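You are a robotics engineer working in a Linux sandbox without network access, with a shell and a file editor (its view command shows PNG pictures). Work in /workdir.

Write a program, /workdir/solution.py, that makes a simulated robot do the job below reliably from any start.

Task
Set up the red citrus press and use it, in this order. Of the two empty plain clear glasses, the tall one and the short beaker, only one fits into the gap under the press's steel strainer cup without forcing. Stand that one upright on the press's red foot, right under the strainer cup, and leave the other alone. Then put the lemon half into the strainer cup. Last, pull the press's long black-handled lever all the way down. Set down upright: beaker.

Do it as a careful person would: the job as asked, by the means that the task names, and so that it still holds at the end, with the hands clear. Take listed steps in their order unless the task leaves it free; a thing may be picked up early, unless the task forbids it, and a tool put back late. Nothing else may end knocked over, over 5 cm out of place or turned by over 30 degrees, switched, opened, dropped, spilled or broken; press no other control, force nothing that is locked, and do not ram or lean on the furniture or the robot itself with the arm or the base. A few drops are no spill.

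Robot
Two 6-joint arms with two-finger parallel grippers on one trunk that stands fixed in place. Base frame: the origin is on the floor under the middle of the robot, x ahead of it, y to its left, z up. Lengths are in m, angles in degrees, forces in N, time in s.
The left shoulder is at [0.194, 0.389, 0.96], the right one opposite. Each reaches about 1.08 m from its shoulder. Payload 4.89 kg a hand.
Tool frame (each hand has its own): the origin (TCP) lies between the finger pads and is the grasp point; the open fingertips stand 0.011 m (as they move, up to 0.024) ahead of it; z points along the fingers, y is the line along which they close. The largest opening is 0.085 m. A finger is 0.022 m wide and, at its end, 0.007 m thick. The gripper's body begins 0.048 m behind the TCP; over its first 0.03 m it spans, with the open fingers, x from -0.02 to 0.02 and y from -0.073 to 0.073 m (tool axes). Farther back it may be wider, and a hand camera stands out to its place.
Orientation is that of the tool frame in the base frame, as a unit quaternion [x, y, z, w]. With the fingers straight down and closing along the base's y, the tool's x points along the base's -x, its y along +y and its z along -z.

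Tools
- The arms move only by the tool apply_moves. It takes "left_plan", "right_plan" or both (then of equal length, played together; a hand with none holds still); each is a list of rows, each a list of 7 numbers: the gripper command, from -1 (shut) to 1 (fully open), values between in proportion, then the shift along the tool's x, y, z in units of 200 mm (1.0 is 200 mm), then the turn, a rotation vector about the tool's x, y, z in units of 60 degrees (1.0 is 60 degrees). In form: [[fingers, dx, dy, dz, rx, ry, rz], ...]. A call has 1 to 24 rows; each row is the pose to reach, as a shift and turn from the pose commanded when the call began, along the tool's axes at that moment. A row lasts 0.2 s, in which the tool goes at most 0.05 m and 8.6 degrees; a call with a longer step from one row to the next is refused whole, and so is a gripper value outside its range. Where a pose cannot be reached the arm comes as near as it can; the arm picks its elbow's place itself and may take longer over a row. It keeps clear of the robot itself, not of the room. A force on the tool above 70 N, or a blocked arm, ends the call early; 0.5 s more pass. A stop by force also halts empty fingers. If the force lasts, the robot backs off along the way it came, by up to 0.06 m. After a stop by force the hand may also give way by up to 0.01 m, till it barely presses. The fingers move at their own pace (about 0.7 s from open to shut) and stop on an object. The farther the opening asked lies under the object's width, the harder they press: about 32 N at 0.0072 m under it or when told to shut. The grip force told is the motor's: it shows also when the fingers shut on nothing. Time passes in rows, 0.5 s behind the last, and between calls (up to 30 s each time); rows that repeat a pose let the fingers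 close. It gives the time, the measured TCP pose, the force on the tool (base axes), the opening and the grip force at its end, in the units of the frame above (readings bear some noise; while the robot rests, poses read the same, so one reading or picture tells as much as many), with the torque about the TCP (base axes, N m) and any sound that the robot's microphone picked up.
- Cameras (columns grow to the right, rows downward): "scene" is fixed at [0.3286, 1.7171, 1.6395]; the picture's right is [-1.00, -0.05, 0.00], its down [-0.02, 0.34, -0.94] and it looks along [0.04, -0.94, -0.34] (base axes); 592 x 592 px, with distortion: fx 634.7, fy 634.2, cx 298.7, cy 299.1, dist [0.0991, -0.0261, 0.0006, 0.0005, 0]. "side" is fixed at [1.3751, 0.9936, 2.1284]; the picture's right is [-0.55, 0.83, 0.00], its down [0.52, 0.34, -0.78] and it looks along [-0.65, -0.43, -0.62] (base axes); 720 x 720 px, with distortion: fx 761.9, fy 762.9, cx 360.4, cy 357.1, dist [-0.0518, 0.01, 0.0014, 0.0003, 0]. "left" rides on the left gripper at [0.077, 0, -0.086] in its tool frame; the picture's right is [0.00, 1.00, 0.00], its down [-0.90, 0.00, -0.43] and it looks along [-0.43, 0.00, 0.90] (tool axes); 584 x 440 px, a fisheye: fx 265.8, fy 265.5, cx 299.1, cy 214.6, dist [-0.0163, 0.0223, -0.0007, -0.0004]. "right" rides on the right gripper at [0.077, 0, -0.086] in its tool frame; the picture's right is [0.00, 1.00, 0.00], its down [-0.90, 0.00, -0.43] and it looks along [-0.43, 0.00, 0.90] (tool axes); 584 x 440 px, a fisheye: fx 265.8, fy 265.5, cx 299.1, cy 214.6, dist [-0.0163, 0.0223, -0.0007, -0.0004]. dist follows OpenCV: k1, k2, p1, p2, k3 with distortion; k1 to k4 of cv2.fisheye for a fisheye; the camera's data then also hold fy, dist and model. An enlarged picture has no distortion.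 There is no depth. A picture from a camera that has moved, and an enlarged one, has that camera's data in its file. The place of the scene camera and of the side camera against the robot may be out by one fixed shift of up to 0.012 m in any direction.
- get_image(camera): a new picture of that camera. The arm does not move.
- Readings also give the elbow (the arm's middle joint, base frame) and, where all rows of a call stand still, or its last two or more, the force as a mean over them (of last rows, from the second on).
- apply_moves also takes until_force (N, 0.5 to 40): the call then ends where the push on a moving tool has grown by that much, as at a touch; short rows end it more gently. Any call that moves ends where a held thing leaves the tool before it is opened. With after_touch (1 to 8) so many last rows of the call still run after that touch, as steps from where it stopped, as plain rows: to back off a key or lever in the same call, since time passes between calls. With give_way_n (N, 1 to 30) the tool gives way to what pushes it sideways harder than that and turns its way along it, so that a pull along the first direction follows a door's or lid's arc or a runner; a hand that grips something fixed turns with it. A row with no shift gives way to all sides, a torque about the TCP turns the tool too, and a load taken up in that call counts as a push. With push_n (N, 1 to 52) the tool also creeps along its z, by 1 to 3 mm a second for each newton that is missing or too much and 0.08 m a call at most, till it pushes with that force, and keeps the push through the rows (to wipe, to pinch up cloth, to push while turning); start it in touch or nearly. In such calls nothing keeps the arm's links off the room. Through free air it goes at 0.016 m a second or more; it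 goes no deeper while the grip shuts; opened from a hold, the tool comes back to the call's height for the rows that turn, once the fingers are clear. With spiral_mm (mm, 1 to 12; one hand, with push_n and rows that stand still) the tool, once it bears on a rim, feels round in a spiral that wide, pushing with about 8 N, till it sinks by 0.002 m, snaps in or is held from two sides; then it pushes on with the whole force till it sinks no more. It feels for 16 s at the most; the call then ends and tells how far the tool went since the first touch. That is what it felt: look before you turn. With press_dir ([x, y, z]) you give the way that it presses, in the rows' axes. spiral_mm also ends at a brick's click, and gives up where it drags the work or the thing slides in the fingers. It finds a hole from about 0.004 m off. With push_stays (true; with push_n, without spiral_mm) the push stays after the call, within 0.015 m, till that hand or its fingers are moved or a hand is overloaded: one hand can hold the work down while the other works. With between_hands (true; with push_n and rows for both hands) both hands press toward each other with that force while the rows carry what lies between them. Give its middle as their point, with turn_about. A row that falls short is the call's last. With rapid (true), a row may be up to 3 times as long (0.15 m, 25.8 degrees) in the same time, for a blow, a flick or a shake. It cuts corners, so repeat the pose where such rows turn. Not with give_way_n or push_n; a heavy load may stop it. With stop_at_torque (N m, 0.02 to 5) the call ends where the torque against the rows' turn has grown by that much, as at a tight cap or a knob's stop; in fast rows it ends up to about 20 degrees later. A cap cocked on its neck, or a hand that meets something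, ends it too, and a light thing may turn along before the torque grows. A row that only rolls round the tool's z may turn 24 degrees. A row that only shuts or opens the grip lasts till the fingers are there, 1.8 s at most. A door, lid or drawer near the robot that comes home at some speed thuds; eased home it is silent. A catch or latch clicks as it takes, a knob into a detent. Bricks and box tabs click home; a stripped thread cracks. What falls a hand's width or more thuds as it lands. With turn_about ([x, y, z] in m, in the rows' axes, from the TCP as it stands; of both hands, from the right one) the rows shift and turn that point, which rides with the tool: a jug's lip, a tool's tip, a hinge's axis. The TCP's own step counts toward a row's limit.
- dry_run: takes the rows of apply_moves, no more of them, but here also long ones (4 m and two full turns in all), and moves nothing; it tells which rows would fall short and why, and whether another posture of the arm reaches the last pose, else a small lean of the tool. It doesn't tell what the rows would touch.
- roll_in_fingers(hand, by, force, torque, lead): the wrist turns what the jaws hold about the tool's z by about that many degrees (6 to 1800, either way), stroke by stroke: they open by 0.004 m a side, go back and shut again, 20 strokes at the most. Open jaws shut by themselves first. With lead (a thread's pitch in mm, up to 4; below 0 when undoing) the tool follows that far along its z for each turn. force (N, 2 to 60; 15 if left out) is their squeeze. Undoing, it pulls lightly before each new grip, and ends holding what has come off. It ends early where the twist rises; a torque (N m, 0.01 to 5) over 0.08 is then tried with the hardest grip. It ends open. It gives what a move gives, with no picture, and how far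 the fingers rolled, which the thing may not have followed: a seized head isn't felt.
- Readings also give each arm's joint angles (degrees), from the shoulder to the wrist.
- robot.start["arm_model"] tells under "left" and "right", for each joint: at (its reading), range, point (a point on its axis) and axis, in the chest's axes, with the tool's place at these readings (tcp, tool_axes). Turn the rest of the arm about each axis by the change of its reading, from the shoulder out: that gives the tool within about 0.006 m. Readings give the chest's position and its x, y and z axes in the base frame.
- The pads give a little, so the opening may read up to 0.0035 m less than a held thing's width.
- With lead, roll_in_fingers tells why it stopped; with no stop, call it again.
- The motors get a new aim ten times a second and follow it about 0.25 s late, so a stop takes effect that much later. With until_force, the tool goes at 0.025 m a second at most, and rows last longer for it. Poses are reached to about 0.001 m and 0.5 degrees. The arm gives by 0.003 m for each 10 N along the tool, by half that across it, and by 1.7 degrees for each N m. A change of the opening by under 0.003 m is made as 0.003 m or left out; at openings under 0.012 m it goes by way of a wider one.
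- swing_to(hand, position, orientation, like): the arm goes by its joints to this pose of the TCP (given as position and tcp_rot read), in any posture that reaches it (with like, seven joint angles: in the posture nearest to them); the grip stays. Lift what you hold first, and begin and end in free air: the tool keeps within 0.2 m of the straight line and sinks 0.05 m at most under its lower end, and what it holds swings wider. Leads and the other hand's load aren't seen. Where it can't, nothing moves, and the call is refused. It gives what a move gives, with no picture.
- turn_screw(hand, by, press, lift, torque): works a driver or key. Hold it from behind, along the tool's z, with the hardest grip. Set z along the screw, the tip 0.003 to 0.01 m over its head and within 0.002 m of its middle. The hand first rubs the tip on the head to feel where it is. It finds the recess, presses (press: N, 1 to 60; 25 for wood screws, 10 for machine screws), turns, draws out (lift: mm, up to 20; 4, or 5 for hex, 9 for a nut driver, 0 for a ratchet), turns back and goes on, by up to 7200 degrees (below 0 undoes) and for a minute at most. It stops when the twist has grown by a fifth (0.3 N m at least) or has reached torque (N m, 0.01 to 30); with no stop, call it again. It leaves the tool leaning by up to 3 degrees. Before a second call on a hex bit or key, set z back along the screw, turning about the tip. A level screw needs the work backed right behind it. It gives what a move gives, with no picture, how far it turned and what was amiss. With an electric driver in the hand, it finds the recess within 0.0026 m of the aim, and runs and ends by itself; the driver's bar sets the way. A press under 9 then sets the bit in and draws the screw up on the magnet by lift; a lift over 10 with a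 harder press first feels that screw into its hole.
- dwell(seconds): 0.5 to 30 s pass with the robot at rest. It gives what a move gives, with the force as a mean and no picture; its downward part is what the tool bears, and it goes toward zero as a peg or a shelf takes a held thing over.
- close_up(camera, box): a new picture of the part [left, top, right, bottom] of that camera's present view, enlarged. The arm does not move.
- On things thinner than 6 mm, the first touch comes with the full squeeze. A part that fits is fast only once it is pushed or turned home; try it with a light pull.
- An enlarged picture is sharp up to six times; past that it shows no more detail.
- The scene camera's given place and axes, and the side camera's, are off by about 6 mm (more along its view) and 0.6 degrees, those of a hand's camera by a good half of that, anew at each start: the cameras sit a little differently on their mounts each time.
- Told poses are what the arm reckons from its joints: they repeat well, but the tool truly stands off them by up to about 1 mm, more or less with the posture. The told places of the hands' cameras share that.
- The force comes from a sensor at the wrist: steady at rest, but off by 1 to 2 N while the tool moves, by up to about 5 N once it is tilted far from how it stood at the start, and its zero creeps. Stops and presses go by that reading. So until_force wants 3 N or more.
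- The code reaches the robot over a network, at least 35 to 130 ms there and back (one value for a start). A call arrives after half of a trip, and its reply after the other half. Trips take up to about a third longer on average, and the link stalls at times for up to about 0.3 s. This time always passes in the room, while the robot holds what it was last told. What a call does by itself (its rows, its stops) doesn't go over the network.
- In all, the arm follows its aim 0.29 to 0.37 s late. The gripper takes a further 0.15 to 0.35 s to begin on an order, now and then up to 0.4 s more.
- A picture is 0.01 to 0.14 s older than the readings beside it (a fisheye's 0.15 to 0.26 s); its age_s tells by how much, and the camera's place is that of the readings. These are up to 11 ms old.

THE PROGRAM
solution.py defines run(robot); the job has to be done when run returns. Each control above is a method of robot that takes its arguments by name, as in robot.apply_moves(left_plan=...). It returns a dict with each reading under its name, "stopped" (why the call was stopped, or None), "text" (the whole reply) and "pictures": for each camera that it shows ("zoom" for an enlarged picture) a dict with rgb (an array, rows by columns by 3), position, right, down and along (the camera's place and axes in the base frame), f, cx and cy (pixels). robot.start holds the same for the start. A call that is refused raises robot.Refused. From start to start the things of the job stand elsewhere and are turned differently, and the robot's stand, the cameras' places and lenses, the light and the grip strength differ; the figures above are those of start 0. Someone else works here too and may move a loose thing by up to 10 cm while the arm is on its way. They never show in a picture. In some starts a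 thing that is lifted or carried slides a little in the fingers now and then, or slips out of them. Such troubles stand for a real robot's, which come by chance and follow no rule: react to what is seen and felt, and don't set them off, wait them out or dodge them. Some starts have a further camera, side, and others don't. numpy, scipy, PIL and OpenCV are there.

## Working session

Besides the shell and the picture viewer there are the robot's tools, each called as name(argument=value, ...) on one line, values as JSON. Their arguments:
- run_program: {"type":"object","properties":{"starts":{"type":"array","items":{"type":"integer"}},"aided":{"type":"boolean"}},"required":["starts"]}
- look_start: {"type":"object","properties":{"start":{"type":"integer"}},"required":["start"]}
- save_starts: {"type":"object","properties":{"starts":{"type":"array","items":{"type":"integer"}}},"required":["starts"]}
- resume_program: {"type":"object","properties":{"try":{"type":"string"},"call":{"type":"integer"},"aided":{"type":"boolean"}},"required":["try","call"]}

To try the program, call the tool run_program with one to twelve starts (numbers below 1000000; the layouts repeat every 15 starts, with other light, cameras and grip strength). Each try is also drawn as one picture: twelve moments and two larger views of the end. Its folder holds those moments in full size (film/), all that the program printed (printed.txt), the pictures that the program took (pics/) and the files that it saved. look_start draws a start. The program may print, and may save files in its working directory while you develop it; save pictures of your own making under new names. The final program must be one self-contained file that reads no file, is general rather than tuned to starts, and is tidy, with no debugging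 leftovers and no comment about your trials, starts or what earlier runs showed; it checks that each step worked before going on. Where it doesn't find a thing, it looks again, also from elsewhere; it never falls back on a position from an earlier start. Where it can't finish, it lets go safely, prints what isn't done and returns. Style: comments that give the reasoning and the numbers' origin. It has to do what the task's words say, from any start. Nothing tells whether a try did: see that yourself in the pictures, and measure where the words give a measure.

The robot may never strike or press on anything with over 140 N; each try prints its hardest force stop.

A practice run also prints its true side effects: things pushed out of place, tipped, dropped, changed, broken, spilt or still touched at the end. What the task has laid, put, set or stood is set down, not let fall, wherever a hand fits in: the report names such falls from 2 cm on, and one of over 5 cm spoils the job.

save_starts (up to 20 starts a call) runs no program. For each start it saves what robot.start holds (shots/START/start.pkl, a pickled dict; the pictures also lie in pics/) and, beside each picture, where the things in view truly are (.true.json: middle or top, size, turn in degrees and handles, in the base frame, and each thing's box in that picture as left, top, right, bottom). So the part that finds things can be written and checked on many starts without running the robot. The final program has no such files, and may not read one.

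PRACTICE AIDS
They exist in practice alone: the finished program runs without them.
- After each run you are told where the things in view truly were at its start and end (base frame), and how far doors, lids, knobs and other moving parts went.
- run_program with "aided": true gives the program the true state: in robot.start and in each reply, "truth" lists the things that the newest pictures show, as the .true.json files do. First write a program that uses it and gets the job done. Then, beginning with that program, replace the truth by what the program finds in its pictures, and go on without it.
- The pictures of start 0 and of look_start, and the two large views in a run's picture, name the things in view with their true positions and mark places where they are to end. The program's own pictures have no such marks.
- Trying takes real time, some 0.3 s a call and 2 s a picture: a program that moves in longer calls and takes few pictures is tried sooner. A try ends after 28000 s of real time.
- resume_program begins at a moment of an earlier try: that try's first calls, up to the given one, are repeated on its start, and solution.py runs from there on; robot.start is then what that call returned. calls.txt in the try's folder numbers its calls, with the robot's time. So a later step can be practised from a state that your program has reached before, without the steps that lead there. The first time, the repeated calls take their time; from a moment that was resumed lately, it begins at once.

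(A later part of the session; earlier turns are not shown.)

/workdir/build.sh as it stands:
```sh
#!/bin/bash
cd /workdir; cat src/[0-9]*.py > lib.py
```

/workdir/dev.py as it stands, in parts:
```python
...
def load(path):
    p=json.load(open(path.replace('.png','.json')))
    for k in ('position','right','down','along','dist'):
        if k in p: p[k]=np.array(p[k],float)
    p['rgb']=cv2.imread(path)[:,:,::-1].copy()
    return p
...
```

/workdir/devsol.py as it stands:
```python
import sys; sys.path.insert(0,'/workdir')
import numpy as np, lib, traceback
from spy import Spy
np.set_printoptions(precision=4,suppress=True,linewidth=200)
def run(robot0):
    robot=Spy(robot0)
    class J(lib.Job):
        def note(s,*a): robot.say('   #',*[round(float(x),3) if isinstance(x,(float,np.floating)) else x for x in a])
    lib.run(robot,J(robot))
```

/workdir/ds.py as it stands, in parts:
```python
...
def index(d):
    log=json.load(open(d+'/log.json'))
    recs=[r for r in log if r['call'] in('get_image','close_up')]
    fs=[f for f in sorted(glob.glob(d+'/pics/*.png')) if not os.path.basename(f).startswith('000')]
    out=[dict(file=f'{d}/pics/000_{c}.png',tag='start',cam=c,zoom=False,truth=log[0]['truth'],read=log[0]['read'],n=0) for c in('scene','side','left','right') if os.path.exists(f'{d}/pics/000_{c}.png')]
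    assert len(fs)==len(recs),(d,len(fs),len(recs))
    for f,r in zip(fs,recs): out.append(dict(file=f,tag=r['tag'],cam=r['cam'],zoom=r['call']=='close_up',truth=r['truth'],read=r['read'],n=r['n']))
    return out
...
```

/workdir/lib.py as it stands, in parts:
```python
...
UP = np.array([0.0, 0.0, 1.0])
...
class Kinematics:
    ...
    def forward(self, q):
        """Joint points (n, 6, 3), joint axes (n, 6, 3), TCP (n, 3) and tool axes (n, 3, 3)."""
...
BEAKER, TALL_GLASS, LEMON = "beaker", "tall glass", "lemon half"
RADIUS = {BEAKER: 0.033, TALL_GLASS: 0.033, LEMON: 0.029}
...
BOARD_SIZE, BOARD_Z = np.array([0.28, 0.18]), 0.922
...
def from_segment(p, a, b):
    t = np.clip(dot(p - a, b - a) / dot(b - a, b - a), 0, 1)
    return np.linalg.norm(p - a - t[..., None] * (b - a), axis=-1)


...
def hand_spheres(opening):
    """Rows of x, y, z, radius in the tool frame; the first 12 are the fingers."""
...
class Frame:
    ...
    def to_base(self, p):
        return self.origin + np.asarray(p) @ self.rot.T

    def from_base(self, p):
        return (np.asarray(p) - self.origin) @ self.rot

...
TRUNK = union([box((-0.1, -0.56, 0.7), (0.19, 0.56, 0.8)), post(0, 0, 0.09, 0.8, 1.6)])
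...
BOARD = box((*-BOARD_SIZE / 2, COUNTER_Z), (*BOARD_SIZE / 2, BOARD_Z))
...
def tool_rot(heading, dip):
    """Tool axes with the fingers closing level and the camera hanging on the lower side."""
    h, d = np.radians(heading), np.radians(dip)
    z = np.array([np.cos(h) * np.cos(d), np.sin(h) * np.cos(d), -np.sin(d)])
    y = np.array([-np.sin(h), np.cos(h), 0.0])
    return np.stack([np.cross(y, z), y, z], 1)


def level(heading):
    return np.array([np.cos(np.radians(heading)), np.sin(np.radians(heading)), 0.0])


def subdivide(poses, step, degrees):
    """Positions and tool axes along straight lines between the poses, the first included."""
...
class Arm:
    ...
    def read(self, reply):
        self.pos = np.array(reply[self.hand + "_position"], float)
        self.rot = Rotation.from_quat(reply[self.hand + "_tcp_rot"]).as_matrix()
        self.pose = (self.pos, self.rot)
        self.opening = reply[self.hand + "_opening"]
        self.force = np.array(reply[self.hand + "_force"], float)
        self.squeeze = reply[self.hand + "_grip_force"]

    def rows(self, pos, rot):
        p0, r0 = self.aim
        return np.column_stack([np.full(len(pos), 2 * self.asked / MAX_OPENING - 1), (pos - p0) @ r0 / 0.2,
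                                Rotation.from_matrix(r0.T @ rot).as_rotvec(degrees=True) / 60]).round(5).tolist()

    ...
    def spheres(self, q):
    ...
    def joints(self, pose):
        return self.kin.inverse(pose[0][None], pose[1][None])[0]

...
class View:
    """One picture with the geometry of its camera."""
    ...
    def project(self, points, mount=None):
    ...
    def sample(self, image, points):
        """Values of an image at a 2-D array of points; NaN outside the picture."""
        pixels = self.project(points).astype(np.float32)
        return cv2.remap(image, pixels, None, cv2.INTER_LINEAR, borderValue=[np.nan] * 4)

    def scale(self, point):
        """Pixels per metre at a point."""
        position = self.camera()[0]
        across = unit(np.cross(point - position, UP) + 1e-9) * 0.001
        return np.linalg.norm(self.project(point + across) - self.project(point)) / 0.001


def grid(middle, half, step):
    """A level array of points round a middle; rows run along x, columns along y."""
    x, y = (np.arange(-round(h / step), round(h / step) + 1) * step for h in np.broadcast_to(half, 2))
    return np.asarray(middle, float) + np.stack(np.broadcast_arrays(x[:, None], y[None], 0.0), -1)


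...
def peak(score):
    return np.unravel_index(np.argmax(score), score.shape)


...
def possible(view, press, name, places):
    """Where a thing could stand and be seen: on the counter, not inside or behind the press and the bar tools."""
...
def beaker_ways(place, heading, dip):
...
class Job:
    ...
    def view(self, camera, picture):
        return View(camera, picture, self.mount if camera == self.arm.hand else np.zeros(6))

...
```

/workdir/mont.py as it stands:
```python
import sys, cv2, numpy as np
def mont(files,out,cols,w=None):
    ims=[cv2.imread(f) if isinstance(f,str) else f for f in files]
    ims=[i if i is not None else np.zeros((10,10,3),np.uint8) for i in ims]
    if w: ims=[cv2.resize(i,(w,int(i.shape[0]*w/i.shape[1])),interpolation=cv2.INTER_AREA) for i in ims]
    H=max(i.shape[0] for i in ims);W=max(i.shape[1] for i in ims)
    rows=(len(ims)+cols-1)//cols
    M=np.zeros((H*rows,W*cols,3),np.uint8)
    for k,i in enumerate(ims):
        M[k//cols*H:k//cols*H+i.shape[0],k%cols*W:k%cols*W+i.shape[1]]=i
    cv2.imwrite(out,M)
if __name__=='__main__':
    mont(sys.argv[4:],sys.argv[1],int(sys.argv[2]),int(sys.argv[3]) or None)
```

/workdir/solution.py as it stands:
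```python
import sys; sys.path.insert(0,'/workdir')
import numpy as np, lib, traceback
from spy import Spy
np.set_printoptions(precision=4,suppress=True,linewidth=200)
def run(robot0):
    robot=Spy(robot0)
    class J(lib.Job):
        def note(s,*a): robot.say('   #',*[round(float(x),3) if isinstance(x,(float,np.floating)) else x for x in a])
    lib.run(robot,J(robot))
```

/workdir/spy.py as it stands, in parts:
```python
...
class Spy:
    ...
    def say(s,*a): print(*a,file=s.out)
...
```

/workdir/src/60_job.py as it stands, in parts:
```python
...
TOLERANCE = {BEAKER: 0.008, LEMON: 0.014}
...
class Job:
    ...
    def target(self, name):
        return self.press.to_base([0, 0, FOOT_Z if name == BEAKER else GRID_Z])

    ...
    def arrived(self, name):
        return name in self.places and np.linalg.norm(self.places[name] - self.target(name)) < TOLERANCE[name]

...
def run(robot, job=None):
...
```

```bash
cd /workdir && python3 - <<'E'
p='src/60_job.py'; s=open(p).read()
s=s.replace("return name in self.places and np.linalg.norm(self.places[name] - self.target(name)) < TOLERANCE[name]","return name in self.places and np.linalg.norm(self.places[name] - self.target(name)) < TOLERANCE.get(name, 0)")
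open(p,'w').write(s)
p='devsol.py'; s=open(p).read()
s=s.replace("    lib.run(robot,J(robot))","""    try: lib.run(robot,J(robot))
    except Exception as e: robot.say(traceback.format_exc()); print('CRASH',repr(e))""")
open(p,'w').write(s)
E
./build.sh; cp devsol.py solution.py; python3 rep.py 015; tail -n 32 runs/015_start7/log.txt | cut -c1-220 | sed 's/\/follow//; s/bring\///; s/ 100.0$//'
```

```text
1(1) b:0.70/0.40,0.74/0.40 t:0.40/0.39,0.64/0.41 L:0.85 B:0.61,0.60 thuds 0
2(2) b:0.71/0.31 t:0.64/0.36 L:0.85 B:0.19 moved thuds 0
3(3) b:0.79/0.32 t:0.68/0.35 L:0.80 B:0.71,0.61 thuds 0
4(4) b:0.79/0.31 t:0.70/0.35 L:0.78 B:0.71,0.61 thuds 0
5(5) b:0.72/0.38 t:0.45/0.35 L:0.82 B:0.63,0.60 thuds 0
6(6) b:0.74/0.32 t:0.55/0.42 L:0.84 B:0.58,0.65 thuds 0
7(7) b:0.71/0.29,0.76/0.29,0.80/0.40 t:0.53/0.35,0.66/0.38,0.66/0.38 L:0.09,0.07,0.12,0.04,0.15,0.22,0.10,0.22,0.25,0.07,0.08,0.03 B:0.70 missed thuds 0
8(8) b:0.73/0.31,0.74/0.33 t:0.37/0.37,0.65/0.39 L:0.91 B:0.44,0.55 thuds 0
9(9) b:0.78/0.39 t:0.70/0.38 L:0.46 B:0.14 moved thuds 0
10(10) b:0.64/0.39 t:0.53/0.30 L:0.91 B:0.59,0.56 thuds 0
11(11) b:0.66/0.30 t:0.45/0.38 L:0.80 B:0.61,0.56 thuds 0
14(14) b:0.66/0.36 t:0.55/0.29 L:0.85 B:0.52 thuds 0
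   # hint [0.2806 0.8134 0.922 ] 0.149
   # spot lemon half [0.2806 0.8164 0.922 ] 0.146
   # hint [0.1199 0.6676 0.922 ] 0.148
   # spot lemon half [0.1219 0.6696 0.922 ] 0.221
   # hint [0.732  0.4023 0.9   ] 0.115
   # spot lemon half [0.733  0.4023 0.9   ] 0.103
46 37.6 survey/look/travel l [0.3099, 0.71, 1.3172] F [0.3, 0.0, -0.8] o 0.0852 0.1   ('juice', 0.363, 0.561, 0.943, 0) ('lemon', 0.286, 0.803, 0.94, 0)
   # board [0.0263 0.4259 0.    ] 2.764 0.779
   # rim beaker [0.3622 0.5606 0.9   ] 0.755 other 0.29 single 0.764
   # rim tall glass [0.4134 0.8366 0.9   ] 0.657 other 0.377 single 0.69
   # hint [0.2845 0.801  0.922 ] 0.268
   # spot lemon half [0.2795 0.819  0.922 ] 0.223
   # hint [0.2791 0.8205 0.922 ] 0.196
   # spot lemon half [0.2801 0.8185 0.922 ] 0.249
   # hint [0.2106 0.5904 0.922 ] 0.168
   # spot lemon half [0.2106 0.5904 0.922 ] 0.072
60 48.3 survey/look/travel l [0.3851, 0.4761, 1.3169] F [0.3, 0.4, 0.1] o 0.0852 0.0   ('juice', 0.363, 0.561, 0.943, 0) ('lemon', 0.286, 0.803, 0.94, 0)
   # board [0.0291 0.4174 0.    ] 2.764 0.884
   # rim beaker [0.3622 0.5606 0.9   ] 0.804 other 0.403 single 0.856
   # rim tall glass [0.4134 0.8366 0.9   ] 0.657 other 0.377 single 0.592
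   # hint [0.1256 0.6594 0.922 ] 0.117
   # spot lemon half [0.1246 0.6584 0.922 ] 0.083
   # hint [0.5986 0.4951 0.9   ] 0.097
   # spot lemon half [0.5986 0.4871 0.9   ] 0.032
   # plan beaker 90 40 4 [0.5227 0.3958 0.912 ]
73 57.9 move/travel l [0.3626, 0.5413, 1.1099] F [0.5, 0.0, 1.5] o 0.0852 0.1   ('juice', 0.363, 0.561, 0.943, 0) ('lemon', 0.286, 0.803, 0.94, 0)
75 59.7 move l [0.3625, 0.5419, 1.023] F [0.2, 0.0, 0.7] o 0.0852 0.1   ('juice', 0.363, 0.561, 0.943, 0) ('lemon', 0.286, 0.803, 0.94, 0)
   # spot beaker [0.3632 0.5616 0.9   ] 0.701
79 63.9 move l [0.3627, 0.5464, 0.9733] F [-0.4, -0.4, 2.2] o 0.0852 0.1   ('juice', 0.363, 0.561, 0.943, 0) ('lemon', 0.286, 0.803, 0.94, 0)
   # missed
80 64.8 move/grip l [0.3628, 0.5464, 0.9732] F [-0.3, -0.2, 2.3] o 0.0852 0.0   ('juice', 0.363, 0.561, 0.943, 0) ('lemon', 0.286, 0.803, 0.94, 0)
81 65.7 move/withdraw l [0.3628, 0.5464, 0.9732] F [-0.3, -0.4, 2.2] o 0.0852 0.0   ('juice', 0.363, 0.561, 0.943, 0) ('lemon', 0.286, 0.803, 0.94, 0)
```

```bash
cd /workdir && grep "# plan" runs/014_start7/log.txt runs/011_start7/log.txt; python3 - <<'E'
import ds,json
from mont import mont
I=ds.index('runs/015_start7')
z=[e for e in I if e['tag'].endswith('seek_lemon/spot/zoom_on/zoom')]
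print(len(z))
mont([e['file'] for e in z[:12]],'v/a.jpg',6,260)
log=json.load(open('runs/015_start7/log.json'))
for r in log[-8:]: print(r['n'],r['call'],r['tag'],r['stopped'],r['read']['left_position'],r['read']['left_joint angles'],r['read']['left_elbow'])
E
cat > solution.py <<'E'
import sys; sys.path.insert(0,'/workdir')
import numpy as np
def run(robot):
    r=robot.apply_moves(left_plan=[[1,0,0,0.02,0,0,0],[1,0,0,0.04,0,0,0]])
    print(r['text'][:700])
    r=robot.dry_run(left_plan=[[1,0,0,0.02,0,0,0],[1,0,0,0.04,0,0,0]])
    print(r['text'][:500])
E
```

```text
runs/014_start7/log.txt:   # plan beaker 80 40 4 [0.5226 0.3956 0.912 ]
runs/011_start7/log.txt:   # plan beaker 80 40 4 [0.5226 0.3958 0.912 ]
12
74 dry_run bring/move/reaches None [0.3626, 0.5413, 1.1099] [-33.2, -30.4, 0.0, 121.7, 102.4, 106.8, 55.1] [-0.1161, 0.2961, 1.3269]
75 apply_moves bring/move/follow None [0.3625, 0.5419, 1.023] [-33.3, -28.3, 0.0, 133.6, 116.4, 106.8, 55.0] [-0.104, 0.304, 1.334]
76 dwell bring/move/picture None [0.3624, 0.5419, 1.023] [-33.3, -28.3, 0.0, 133.6, 116.4, 106.7, 54.9] [-0.1049, 0.303, 1.334]
77 get_image bring/move/picture None [0.3624, 0.5419, 1.023] [-33.3, -28.3, 0.0, 133.6, 116.4, 106.7, 54.9] [-0.1049, 0.303, 1.334]
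78 close_up bring/move/spot/zoom_on/zoom None [0.3624, 0.5419, 1.023] [-33.3, -28.3, 0.0, 133.6, 116.4, 106.7, 54.9] [-0.1049, 0.303, 1.334]
79 apply_moves bring/move/follow None [0.3627, 0.5464, 0.9733] [-11.0, -7.8, 0.0, 149.2, 158.0, 145.9, 70.3] [0.005, 0.4018, 1.3808]
80 apply_moves bring/move/grip/follow None [0.3628, 0.5464, 0.9732] [-11.0, -7.8, 0.0, 149.2, 157.9, 145.9, 70.3] [0.005, 0.4018, 1.3808]
81 apply_moves bring/move/withdraw/follow None [0.3628, 0.5464, 0.9732] [-11.0, -7.8, 0.0, 149.2, 157.9, 145.9, 70.3] [0.0039, 0.402, 1.381]
```

View /workdir/v/a.jpg

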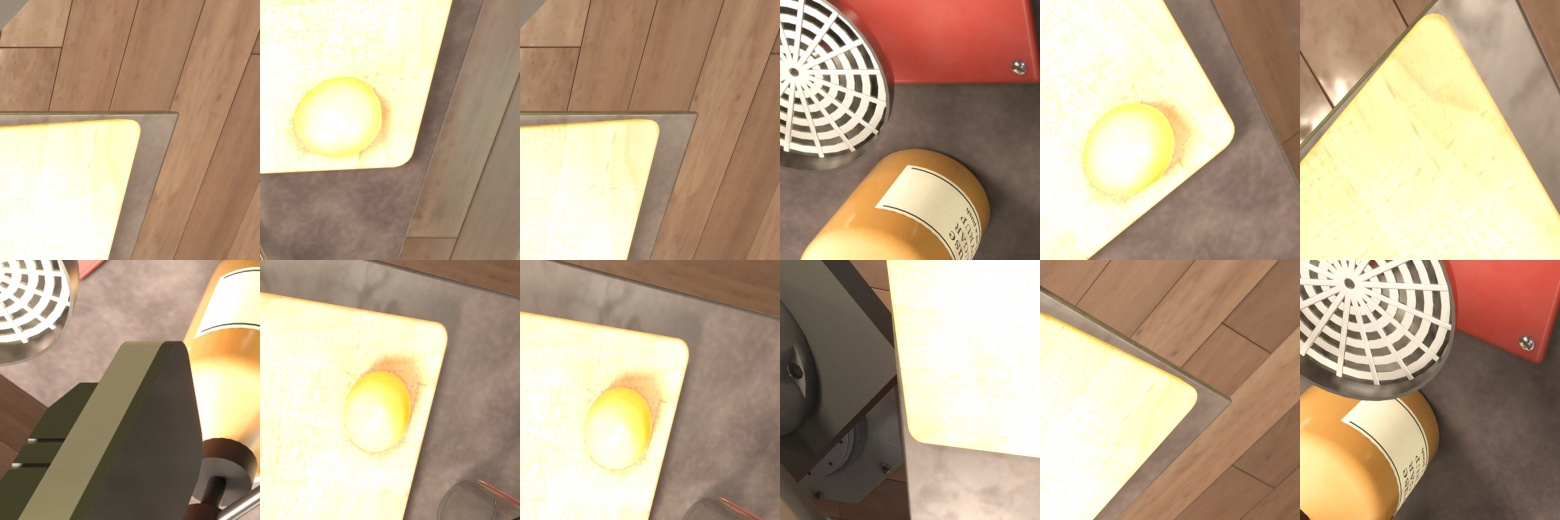

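resume_program(try="015_start7", call=80, aided=true)

```text
start 7: the program ran to its end; ended at 66 s after 2 calls; force stops 0; side effects: none; picture: runs/016_start7/film.png
truly, at the start (base frame, m): juice beaker middle [0.363, 0.561, 0.943], turned 179.0 degrees; foot of the press top [0.523, 0.396, 0.912], turned 45.0 degrees; lemon half middle [0.286, 0.803, 0.94], turned 57.0 degrees; press's strainer top [0.523, 0.396, 1.075], turned 45.0 degrees; press lever middle [0.601, 0.318, 1.298], turned to 100.0 degrees (shut 100.0, open 0.0)
truly, at the end (base frame, m): juice beaker middle [0.363, 0.561, 0.943], turned 179.0 degrees; foot of the press top [0.523, 0.396, 0.912], turned 45.0 degrees; lemon half middle [0.286, 0.803, 0.94], turned 57.0 degrees; press's strainer top [0.523, 0.396, 1.075], turned 45.0 degrees; press lever middle [0.601, 0.318, 1.298], turned to 100.0 degrees (shut 100.0, open 0.0); wooden board middle [0.243, 0.717, 0.911], turned 48.0 degrees; tall glass middle [0.416, 0.841, 0.975], turned 45.0 degrees; sugar syrup bottle middle [0.661, 0.491, 0.981], turned -135.0 degrees; syrup pump middle [0.648, 0.505, 1.094], slid to -0.0 (shut 0.0, open 0.013); lemon juice bottle middle [0.728, 0.601, 0.986], turned -145.0 degrees; top bar drawer unit drawer middle [0.53, 0.82, 0.777], slid to 0.0 (shut 0.0, open 0.475); lid middle [0.728, 0.601, 1.066], turned -145.0 degrees
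truly, parts that move: press lever turns from 100 (shut) to 0 (open) degrees: 100 at the start, 100 to 100 on the way, 100 at the end; syrup pump slides from 0 (shut) to 13 (open) mm: -0 at the start, -0 to -0 on the way, -0 at the end; top bar drawer unit drawer slides from 0 (shut) to 475 (open) mm: 0 at the start, 0 to 0 on the way, 0 at the end
clock: 65.9
left_position: [0.3633, 0.5534, 0.969]
left_tcp_rot: [0.62, -0.619, -0.341, -0.34]
left_force: [-0.7, -1.0, 1.9]
left_torque: [-0.14, -0.03, -0.1]
left_opening: 0.0852
left_grip_force: 0.2
left_joint angles: [-12.4, -6.4, 0.0, 149.8, 161.9, 145.4, 67.9]
left_elbow: [0.0159, 0.403, 1.382]
right_position: [0.5127, -0.2821, 1.2293]
right_tcp_rot: [0.0, 1.0, 0.0, 0.0]
right_force: [-0.6, -0.5, 0.7]
right_torque: [0.06, -0.06, 0.0]
right_opening: 0.0852
right_grip_force: 0.1
right_joint angles: [0.5, -3.8, 0.0, 80.9, 77.1, 90.0, 0.5]
right_elbow: [0.0321, -0.413, 1.384]
left joints allow a turn about the tool's z of: [240.0, -100.0]
chest position: [0.0, 0.0002, 0.96]
chest axes: [[1.
every row is in reach
```

```bash
cd /workdir && cat > solution.py <<'E'
import sys; sys.path.insert(0,'/workdir')
import numpy as np, lib, json
def odd(r): return [l for l in r['text'].split('\n') if not l.startswith(('left_','right_','chest','clock','left joints'))]
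def run(robot):
    robot.start['arm_model']=__import__('pickle').load(open('/workdir/shots/7/start.pkl','rb'))['arm_model']
    arm=lib.Arm(robot,'left')
    way=list(lib.beaker_ways(np.array([0.3632,0.5616,0.9]),90,32))
    for w in way: print([p[0].round(4).tolist() for p in w.poses])
    near=way[0].poses[2]
    pos,rot=lib.subdivide([arm.aim,near,way[0].poses[1]],0.012,4.8)
    print(odd(robot.dry_run(left_plan=arm.rows(pos[1:],rot[1:]))))
    r=robot.apply_moves(left_plan=arm.rows(pos[1:2],rot[1:2])); print(r['left_position'],odd(r), [k for k in r if not k.startswith(('left_','right_'))])
    r=robot.apply_moves(left_plan=[[1,0,0,0,0,0,0]]*2); print(r['left_position'],odd(r))
E
```

```text
(no output)
```

resume_program(try="015_start7", call=80, aided=true)

```text
start 7: the program ran to its end; ended at 67 s after 3 calls; force stops 0; side effects: none; picture: runs/017_start7/film.png
truly, at the start (base frame, m): juice beaker middle [0.363, 0.561, 0.943], turned 179.0 degrees; foot of the press top [0.523, 0.396, 0.912], turned 45.0 degrees; lemon half middle [0.286, 0.803, 0.94], turned 57.0 degrees; press's strainer top [0.523, 0.396, 1.075], turned 45.0 degrees; press lever middle [0.601, 0.318, 1.298], turned to 100.0 degrees (shut 100.0, open 0.0)
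truly, at the end (base frame, m): juice beaker middle [0.363, 0.561, 0.943], turned 179.0 degrees; foot of the press top [0.523, 0.396, 0.912], turned 45.0 degrees; lemon half middle [0.286, 0.803, 0.94], turned 57.0 degrees; press's strainer top [0.523, 0.396, 1.075], turned 45.0 degrees; press lever middle [0.601, 0.318, 1.298], turned to 100.0 degrees (shut 100.0, open 0.0); wooden board middle [0.243, 0.717, 0.911], turned 48.0 degrees; tall glass middle [0.416, 0.841, 0.975], turned 45.0 degrees; sugar syrup bottle middle [0.661, 0.491, 0.981], turned -135.0 degrees; syrup pump middle [0.648, 0.505, 1.094], slid to -0.0 (shut 0.0, open 0.013); lemon juice bottle middle [0.728, 0.601, 0.986], turned -145.0 degrees; top bar drawer unit drawer middle [0.53, 0.82, 0.777], slid to 0.0 (shut 0.0, open 0.475); lid middle [0.728, 0.601, 1.066], turned -145.0 degrees
truly, parts that move: press lever turns from 100 (shut) to 0 (open) degrees: 100 at the start, 100 to 100 on the way, 100 at the end; syrup pump slides from 0 (shut) to 13 (open) mm: -0 at the start, -0 to -0 on the way, -0 at the end; top bar drawer unit drawer slides from 0 (shut) to 475 (open) mm: 0 at the start, 0 to 0 on the way, 0 at the end
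[[0.3632, 0.5426, 1.11], [0.3632, 0.5426, 1.023], [0.3632, 0.5448, 0.978], [0.3632, 0.5576, 0.948]]
[[0.3632, 0.5426, 1.11], [0.3632, 0.5426, 1.023], [0.3632, 0.5448, 0.978], [0.3632, 0.5576, 0.948]]
[[0.3632, 0.4476, 1.11], [0.3632, 0.4476, 1.055], [0.3632, 0.4641, 0.954], [0.3632, 0.5576, 0.948]]
["left hand would fall short: row 1 (row 1: the arm would meet the robot's body; short by 0.005 m and 0.0 degrees; another posture of the arm reaches the last pose)"]
[0.3627, 0.5463, 0.9732] ["left hand out of reach, approached as far as the arm can: row 1 (row 1: the arm would meet the robot's body; short by 0.005 m and 0.0 degrees)"] ['stopped', 'text', 'clock', 'left hand out of reach, approached as far as the arm can', "left joints allow a turn about the tool's z of", 'chest position', 'chest axes', 'truth', 'pictures']
[0.3627, 0.5463, 0.9732] []
```

```bash
cd /workdir && cat > t11.py <<'E'
import pickle,numpy as np,lib
from lib import *
np.set_printoptions(precision=3,suppress=True,linewidth=200)
class R: start=pickle.load(open('shots/7/start.pkl','rb'))
arm=Arm(R,'left')
def parts(pose):
    q=arm.joints(pose)[None]; c,r=arm.spheres(q); base=arm.kin.point[0]
    h=hand_spheres(0.085); hc=pose[0]+h[:,:3]@pose[1].T
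    far=np.concatenate([hc,c[0,-17:]]); rr=np.concatenate([h[:,3],r[-17:]])
    out=[]
    for n,d in (('upper',from_segment(far,c[0,0],c[0,5])-0.06),('base',from_segment(far,base+0.02*UP,base-0.16*UP)-0.07),('trunk',TRUNK(far))):
        d=d-rr; out.append((n,'hand %.3f'%d[:len(h)].min(),'fore %.3f'%d[len(h):-8].min(),'wrist',d[-8:]))
    return np.degrees(q),out
if __name__=='__main__':
  for p in ([0.3632,0.5448,0.978],[0.3627,0.5463,0.9732],[0.3632, 0.5576, 0.948]):
    q,o=parts((np.array(p),tool_rot(90,32))); print(q)
    for x in o: print('  ',*x)
  print(arm.kin.point)
E
python3 t11.py
```

```text
[[-10.399  -8.442 148.83  156.503 146.52   70.899]]
   upper hand 0.202 fore 0.024 wrist [0.148 0.123 0.106 0.099 0.079 0.119 0.158 0.198]
   base hand 0.170 fore 0.091 wrist [0.098 0.101 0.114 0.137 0.12  0.154 0.188 0.224]
   trunk hand 0.206 fore 0.237 wrist [0.239 0.241 0.243 0.245 0.235 0.256 0.281 0.308]
[[-10.716  -7.425 149.353 158.502 146.431  70.348]]
   upper hand 0.198 fore 0.024 wrist [0.146 0.12  0.103 0.096 0.076 0.116 0.155 0.195]
   base hand 0.169 fore 0.088 wrist [0.095 0.098 0.111 0.134 0.118 0.151 0.186 0.222]
   trunk hand 0.202 fore 0.231 wrist [0.234 0.236 0.238 0.24  0.23  0.251 0.276 0.303]
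[[-12.947  -0.604 151.516 170.639 145.736  66.549]]
   upper hand 0.179 fore 0.024 wrist [0.136 0.109 0.09  0.083 0.064 0.102 0.14  0.178]
   base hand 0.170 fore 0.077 wrist [0.083 0.086 0.1   0.124 0.108 0.141 0.175 0.211]
   trunk hand 0.182 fore 0.201 wrist [0.203 0.206 0.209 0.212 0.2   0.224 0.252 0.282]
[[0.06  0.42  0.96 ]
 [0.058 0.282 0.96 ]
 [0.037 0.414 1.384]
 [0.168 0.411 1.754]
 [0.166 0.284 1.754]
 [0.266 0.283 1.654]]
```

```bash
cd /workdir && cat > solution.py <<'E'
import sys; sys.path.insert(0,'/workdir')
import numpy as np, lib, json
def run(robot):
    robot.start['arm_model']=__import__('pickle').load(open('/workdir/shots/7/start.pkl','rb'))['arm_model']
    arm=lib.Arm(robot,'left')
    q0=arm.joints(arm.pose); print(np.degrees(q0).round(1), robot.start['arm_model']['left']['range'])
    for j in range(6):
        out=[]
        for d in (-30,-15,-8,-3,3,8,15,30):
            q=q0.copy(); q[j]+=np.radians(d)
            _,_,p,r=arm.kin.forward(q[None])
            t=robot.dry_run(left_plan=arm.rows(p,r))['text']
            out.append(f"{d}:{'ok' if 'every row' in t else 'BODY' if 'body' in t else 'SELF' if 'itself' in t else t[40:90]}")
        print(j,*out)
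E
```

```text
(no output)
```

resume_program(try="015_start7", call=80, aided=true)

```text
start 7: the program ran to its end; ended at 69 s after 48 calls; force stops 0; side effects: none; picture: runs/018_start7/film.png
truly, at the start (base frame, m): juice beaker middle [0.363, 0.561, 0.943], turned 179.0 degrees; foot of the press top [0.523, 0.396, 0.912], turned 45.0 degrees; lemon half middle [0.286, 0.803, 0.94], turned 57.0 degrees; press's strainer top [0.523, 0.396, 1.075], turned 45.0 degrees; press lever middle [0.601, 0.318, 1.298], turned to 100.0 degrees (shut 100.0, open 0.0)
truly, at the end (base frame, m): juice beaker middle [0.363, 0.561, 0.943], turned 179.0 degrees; foot of the press top [0.523, 0.396, 0.912], turned 45.0 degrees; lemon half middle [0.286, 0.803, 0.94], turned 57.0 degrees; press's strainer top [0.523, 0.396, 1.075], turned 45.0 degrees; press lever middle [0.601, 0.318, 1.298], turned to 100.0 degrees (shut 100.0, open 0.0); wooden board middle [0.243, 0.717, 0.911], turned 48.0 degrees; tall glass middle [0.416, 0.841, 0.975], turned 45.0 degrees; sugar syrup bottle middle [0.661, 0.491, 0.981], turned -135.0 degrees; syrup pump middle [0.648, 0.505, 1.094], slid to -0.0 (shut 0.0, open 0.013); lemon juice bottle middle [0.728, 0.601, 0.986], turned -145.0 degrees; top bar drawer unit drawer middle [0.53, 0.82, 0.777], slid to 0.0 (shut 0.0, open 0.475); lid middle [0.728, 0.601, 1.066], turned -145.0 degrees
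truly, parts that move: press lever turns from 100 (shut) to 0 (open) degrees: 100 at the start, 100 to 100 on the way, 100 at the end; syrup pump slides from 0 (shut) to 13 (open) mm: -0 at the start, -0 to -0 on the way, -0 at the end; top bar drawer unit drawer slides from 0 (shut) to 475 (open) mm: 0 at the start, 0 to 0 on the way, 0 at the end
[-10.9  -7.8 149.2 157.8 146.   70.5] [[-170.0, 170.0], [-95.0, 112.0], [0.0, 0.0], [2.0, 164.0], [-66.0, 273.0], [-170.0, 170.0], [-175.0, 175.0]]
0 -30:BODY -15:BODY -8:BODY -3:BODY 3:BODY 8:BODY 15:BODY 30:BODY
1 -30:ok -15:ok -8:ok -3:ok 3:BODY 8:BODY 15:BODY 30:BODY
2 -30:BODY -15:BODY -8:BODY -3:ok 3:BODY 8:BODY 15:BODY 30:BODY
3 -30:BODY -15:BODY -8:BODY -3:BODY 3:ok 8:ok 15:ok 30:ok
4 -30:ok -15:ok -8:ok -3:ok 3:BODY 8:BODY 15:BODY 30:BODY
5 -30:BODY -15:BODY -8:BODY -3:BODY 3:ok 8:ok 15:ok 30:ok
```

```bash
cd /workdir && cat > t11.py <<'E'
import pickle,numpy as np,lib,json,glob
from lib import *
np.set_printoptions(precision=3,suppress=True,linewidth=200)
class R: start=pickle.load(open('shots/7/start.pkl','rb'))
arm=Arm(R,'left')
def d(q):
    q=np.radians(q)[None]; pts,ax,p,r=arm.kin.forward(q)
    cam=p[0]+r[0]@[0.082,0,-0.097]; 
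    h=hand_spheres(0.085); hc=p[0]+h[:,:3]@r[0].T
    a,b=pts[0,2],pts[0,3]
    x=from_segment(hc,a,b)-h[:,3]
    return 'cam-fore %.3f hand-fore %.3f at %s  cam-w1 %.3f'%(from_segment(cam,a,b),x.min(),h[x.argmin()],from_segment(cam,b,pts[0,4]))
q0=np.array([-10.9,-7.8,149.2,157.8,146.,70.5]); print(d(q0))
for j in (3,4,5):
    for e in (-30,-8,-3,3,8,30):
        q=q0.copy(); q[j]+=e; print(j,e,d(q))
E
python3 t11.py
```

```text
cam-fore 0.170 hand-fore 0.070 at [-0.009  0.06  -0.088  0.01 ]  cam-w1 0.162
3 -30 cam-fore 0.170 hand-fore 0.070 at [-0.009  0.06  -0.088  0.01 ]  cam-w1 0.162
3 -8 cam-fore 0.170 hand-fore 0.070 at [-0.009  0.06  -0.088  0.01 ]  cam-w1 0.162
3 -3 cam-fore 0.170 hand-fore 0.070 at [-0.009  0.06  -0.088  0.01 ]  cam-w1 0.162
3 3 cam-fore 0.170 hand-fore 0.070 at [-0.009  0.06  -0.088  0.01 ]  cam-w1 0.162
3 8 cam-fore 0.170 hand-fore 0.070 at [-0.009  0.06  -0.088  0.01 ]  cam-w1 0.162
3 30 cam-fore 0.170 hand-fore 0.070 at [-0.009  0.06  -0.088  0.01 ]  cam-w1 0.162
4 -30 cam-fore 0.223 hand-fore 0.113 at [ 0.     0.    -0.18   0.039]  cam-w1 0.180
4 -8 cam-fore 0.185 hand-fore 0.084 at [-0.009  0.06  -0.088  0.01 ]  cam-w1 0.171
4 -3 cam-fore 0.176 hand-fore 0.075 at [-0.009  0.06  -0.088  0.01 ]  cam-w1 0.166
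4 3 cam-fore 0.164 hand-fore 0.065 at [-0.009  0.06  -0.088  0.01 ]  cam-w1 0.159
4 8 cam-fore 0.155 hand-fore 0.057 at [-0.009  0.06  -0.088  0.01 ]  cam-w1 0.152
4 30 cam-fore 0.114 hand-fore 0.039 at [ 0.009  0.06  -0.088  0.01 ]  cam-w1 0.114
5 -30 cam-fore 0.136 hand-fore 0.069 at [ 0.009  0.06  -0.088  0.01 ]  cam-w1 0.131
5 -8 cam-fore 0.162 hand-fore 0.069 at [-0.009  0.06  -0.088  0.01 ]  cam-w1 0.154
5 -3 cam-fore 0.167 hand-fore 0.069 at [-0.009  0.06  -0.088  0.01 ]  cam-w1 0.159
5 3 cam-fore 0.173 hand-fore 0.070 at [-0.009  0.06  -0.088  0.01 ]  cam-w1 0.165
5 8 cam-fore 0.177 hand-fore 0.072 at [-0.009  0.06  -0.088  0.01 ]  cam-w1 0.170
5 30 cam-fore 0.194 hand-fore 0.078 at [-0.055  0.016 -0.12   0.001]  cam-w1 0.187
```

```bash
cd /workdir && cat > t12.py <<'E'
"""Lemon score variants on recorded zooms."""
import sys,glob,re,pickle,numpy as np,cv2,lib,ds,dev,os
from lib import *
from multiprocessing import Pool
def meta(d):
    L=open(d+'/log.txt').read().split('\n')
    f=[l for l in L if '# fine' in l][-1]; a=[np.array(x.split(),float) for x in re.findall(r'\[([^\]]*)\]',f)]
    press=Frame(*a[0]); b=[l for l in L if '# board' in l][0]; o=np.array(re.findall(r'\[([^\]]*)\]',b)[0].split(),float)
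    return press,a[1]/1000,Frame(*press.to_base(o)[:2],press.yaw+np.radians(float(b.split()[-2])))
def score(view,places,ks,outk,scale,mode):
    r,g,b=np.moveaxis(cv2.GaussianBlur(view.rgb,(0,0),1.0),-1,0)
    yellow=(np.minimum(r,g)-b)/(r+15)
    if mode==1: yellow=(2*np.minimum(r,g)-r-b)/(r+15)
    if mode==2: yellow=np.sqrt(np.maximum((2*np.minimum(r,g)-r-b)/(r+15),0)+0.02)
    skin=np.array([RADIUS[LEMON]*np.cos(rise)*level(h)+0.033*np.sin(rise)*UP for rise in np.radians(range(0,90,10)) for h in range(0,360,10)])
    outline=skin[cv2.convexHull(view.project(places.mean((0,1))+skin).astype(np.float32),returnPoints=False)[:,0]]
    middle,total=outline.mean(0),0
    for point in outline:
        v=[view.sample(yellow,places+middle+k*(point-middle)) for k in (*ks,outk)]
        total=total+np.nan_to_num(np.tanh((np.minimum.reduce(v[:-1])-v[-1])/scale))
    return total/len(outline)
V=[((.7,.93),1.08,.25,0),((.93,),1.08,.25,0),((.85,.93),1.08,.15,0),((.93,),1.08,.15,1),((.85,.93),1.08,.15,1),((.85,.93),1.08,.15,2),((.92,),1.08,.15,2)]
def work(a):
    d,e=a; press,mount,board=meta(d); p=ds.pic(e); v=View('left',p,mount)
    H,W=p['rgb'].shape[:2]; c=dev.hit(p,[[W/2,H/2]],2,0.93)[0]; half=min(0.13,max(W/2/v.scale(c)-0.02,0.02))
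    c[2]=0.9; places=grid(c,half,0.002 if half>0.06 else 0.001)
    flat=places*[1,1,0]+0.905*UP
    places[...,2]=np.where(BOARD(board.from_base(flat))<0.012,BOARD_Z,0.9)
    t=np.array(e['truth']['lemon half']['centre']); dist=np.linalg.norm((places-t)[...,:2],axis=-1)
    if t[2]>1: dist+=1
    px=v.project(t); inside=dist.min()<0.002 and (np.abs(px-[W/2,H/2])<np.array([W,H])/2-0.03*v.scale(c)).all()
    ok=possible(v,press,LEMON,places); out=[]
    for var in V:
        s=score(v,places,*var)*ok
        near=s*(dist<0.03)
        out.append((near.max() if inside else np.nan,dist[peak(near)] if inside else np.nan,(s*(dist>0.03)).max()))
    return d,e['file'],half,out
if __name__=='__main__':
    jobs=[]
    for d in sorted(glob.glob('runs/01[45]_*')):
        I=[e for e in ds.index(d) if e['zoom'] and e['cam']=='left' and ('survey' in e['tag'] or 'see_again' in e['tag'] or 'move/spot' in e['tag'])]
        jobs+=[(d,e) for e in I[:45]]
    print(len(jobs),os.cpu_count())
    res=Pool(os.cpu_count()).map(work,jobs); pickle.dump(res,open('v/t12.pkl','wb'))
    for k,var in enumerate(V):
        print(var)
        for nm,sel in (('tight',lambda h:h<0.075),('wide',lambda h:h>=0.075)):
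            a=np.array([r[3][k] for r in res if sel(r[2])]); t=a[np.isfinite(a[:,0])]
            print('  ',nm,len(t),'true',np.percentile(t[:,0],[0,5,20,50]).round(2),'err mm',(np.percentile(t[:,1],[50,90,100])*1000).round(1),'false',np.percentile(a[:,2],[50,95,100]).round(2))
E
time OMP_NUM_THREADS=1 OPENBLAS_NUM_THREADS=1 python3 t12.py
```

```text
342 2
((0.7, 0.93), 1.08, 0.25, 0)
   tight 16 true [0.02 0.11 0.25 0.81] err mm [ 2.5 17.5 28.2] false [0.12 0.25 0.26]
   wide 66 true [0.01 0.02 0.08 0.29] err mm [ 2.9 29.5 30. ] false [0.05 0.2  0.25]
((0.93,), 1.08, 0.25, 0)
   tight 16 true [0.5  0.52 0.68 0.86] err mm [2.3 3.1 3.9] false [0.18 0.28 0.29]
   wide 66 true [0.23 0.28 0.45 0.65] err mm [2.4 3.6 9.6] false [0.09 0.22 0.28]
((0.85, 0.93), 1.08, 0.15, 0)
   tight 16 true [0.49 0.51 0.61 0.97] err mm [2.3 3.1 3.9] false [0.19 0.35 0.36]
   wide 66 true [0.22 0.29 0.47 0.73] err mm [ 2.4  3.6 11.5] false [0.11 0.29 0.37]
((0.93,), 1.08, 0.15, 1)
   tight 16 true [0.67 0.7  0.9  0.99] err mm [2.3 3.5 3.9] false [0.3  0.37 0.43]
   wide 66 true [0.32 0.45 0.72 0.91] err mm [2.2 3.4 9.6] false [0.22 0.39 0.43]
((0.85, 0.93), 1.08, 0.15, 1)
   tight 16 true [0.55 0.58 0.74 0.99] err mm [2.2 3.5 3.9] false [0.26 0.32 0.39]
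   wide 66 true [0.23 0.33 0.55 0.85] err mm [ 2.4  3.8 11.5] false [0.21 0.37 0.4 ]
((0.85, 0.93), 1.08, 0.15, 2)
   tight 16 true [0.54 0.57 0.74 0.99] err mm [2.2 3.3 3.9] false [0.26 0.35 0.44]
   wide 66 true [0.26 0.39 0.56 0.82] err mm [ 2.3  3.8 13.2] false [0.16 0.39 0.45]
((0.92,), 1.08, 0.15, 2)
   tight 16 true [0.66 0.69 0.88 0.99] err mm [2.2 3.3 3.9] false [0.33 0.43 0.47]
   wide 66 true [0.42 0.5  0.68 0.91] err mm [ 2.1  3.4 11.2] false [0.19 0.43 0.48]
real	1m43.728s
user	3m20.787s
sys	0m2.853s
```

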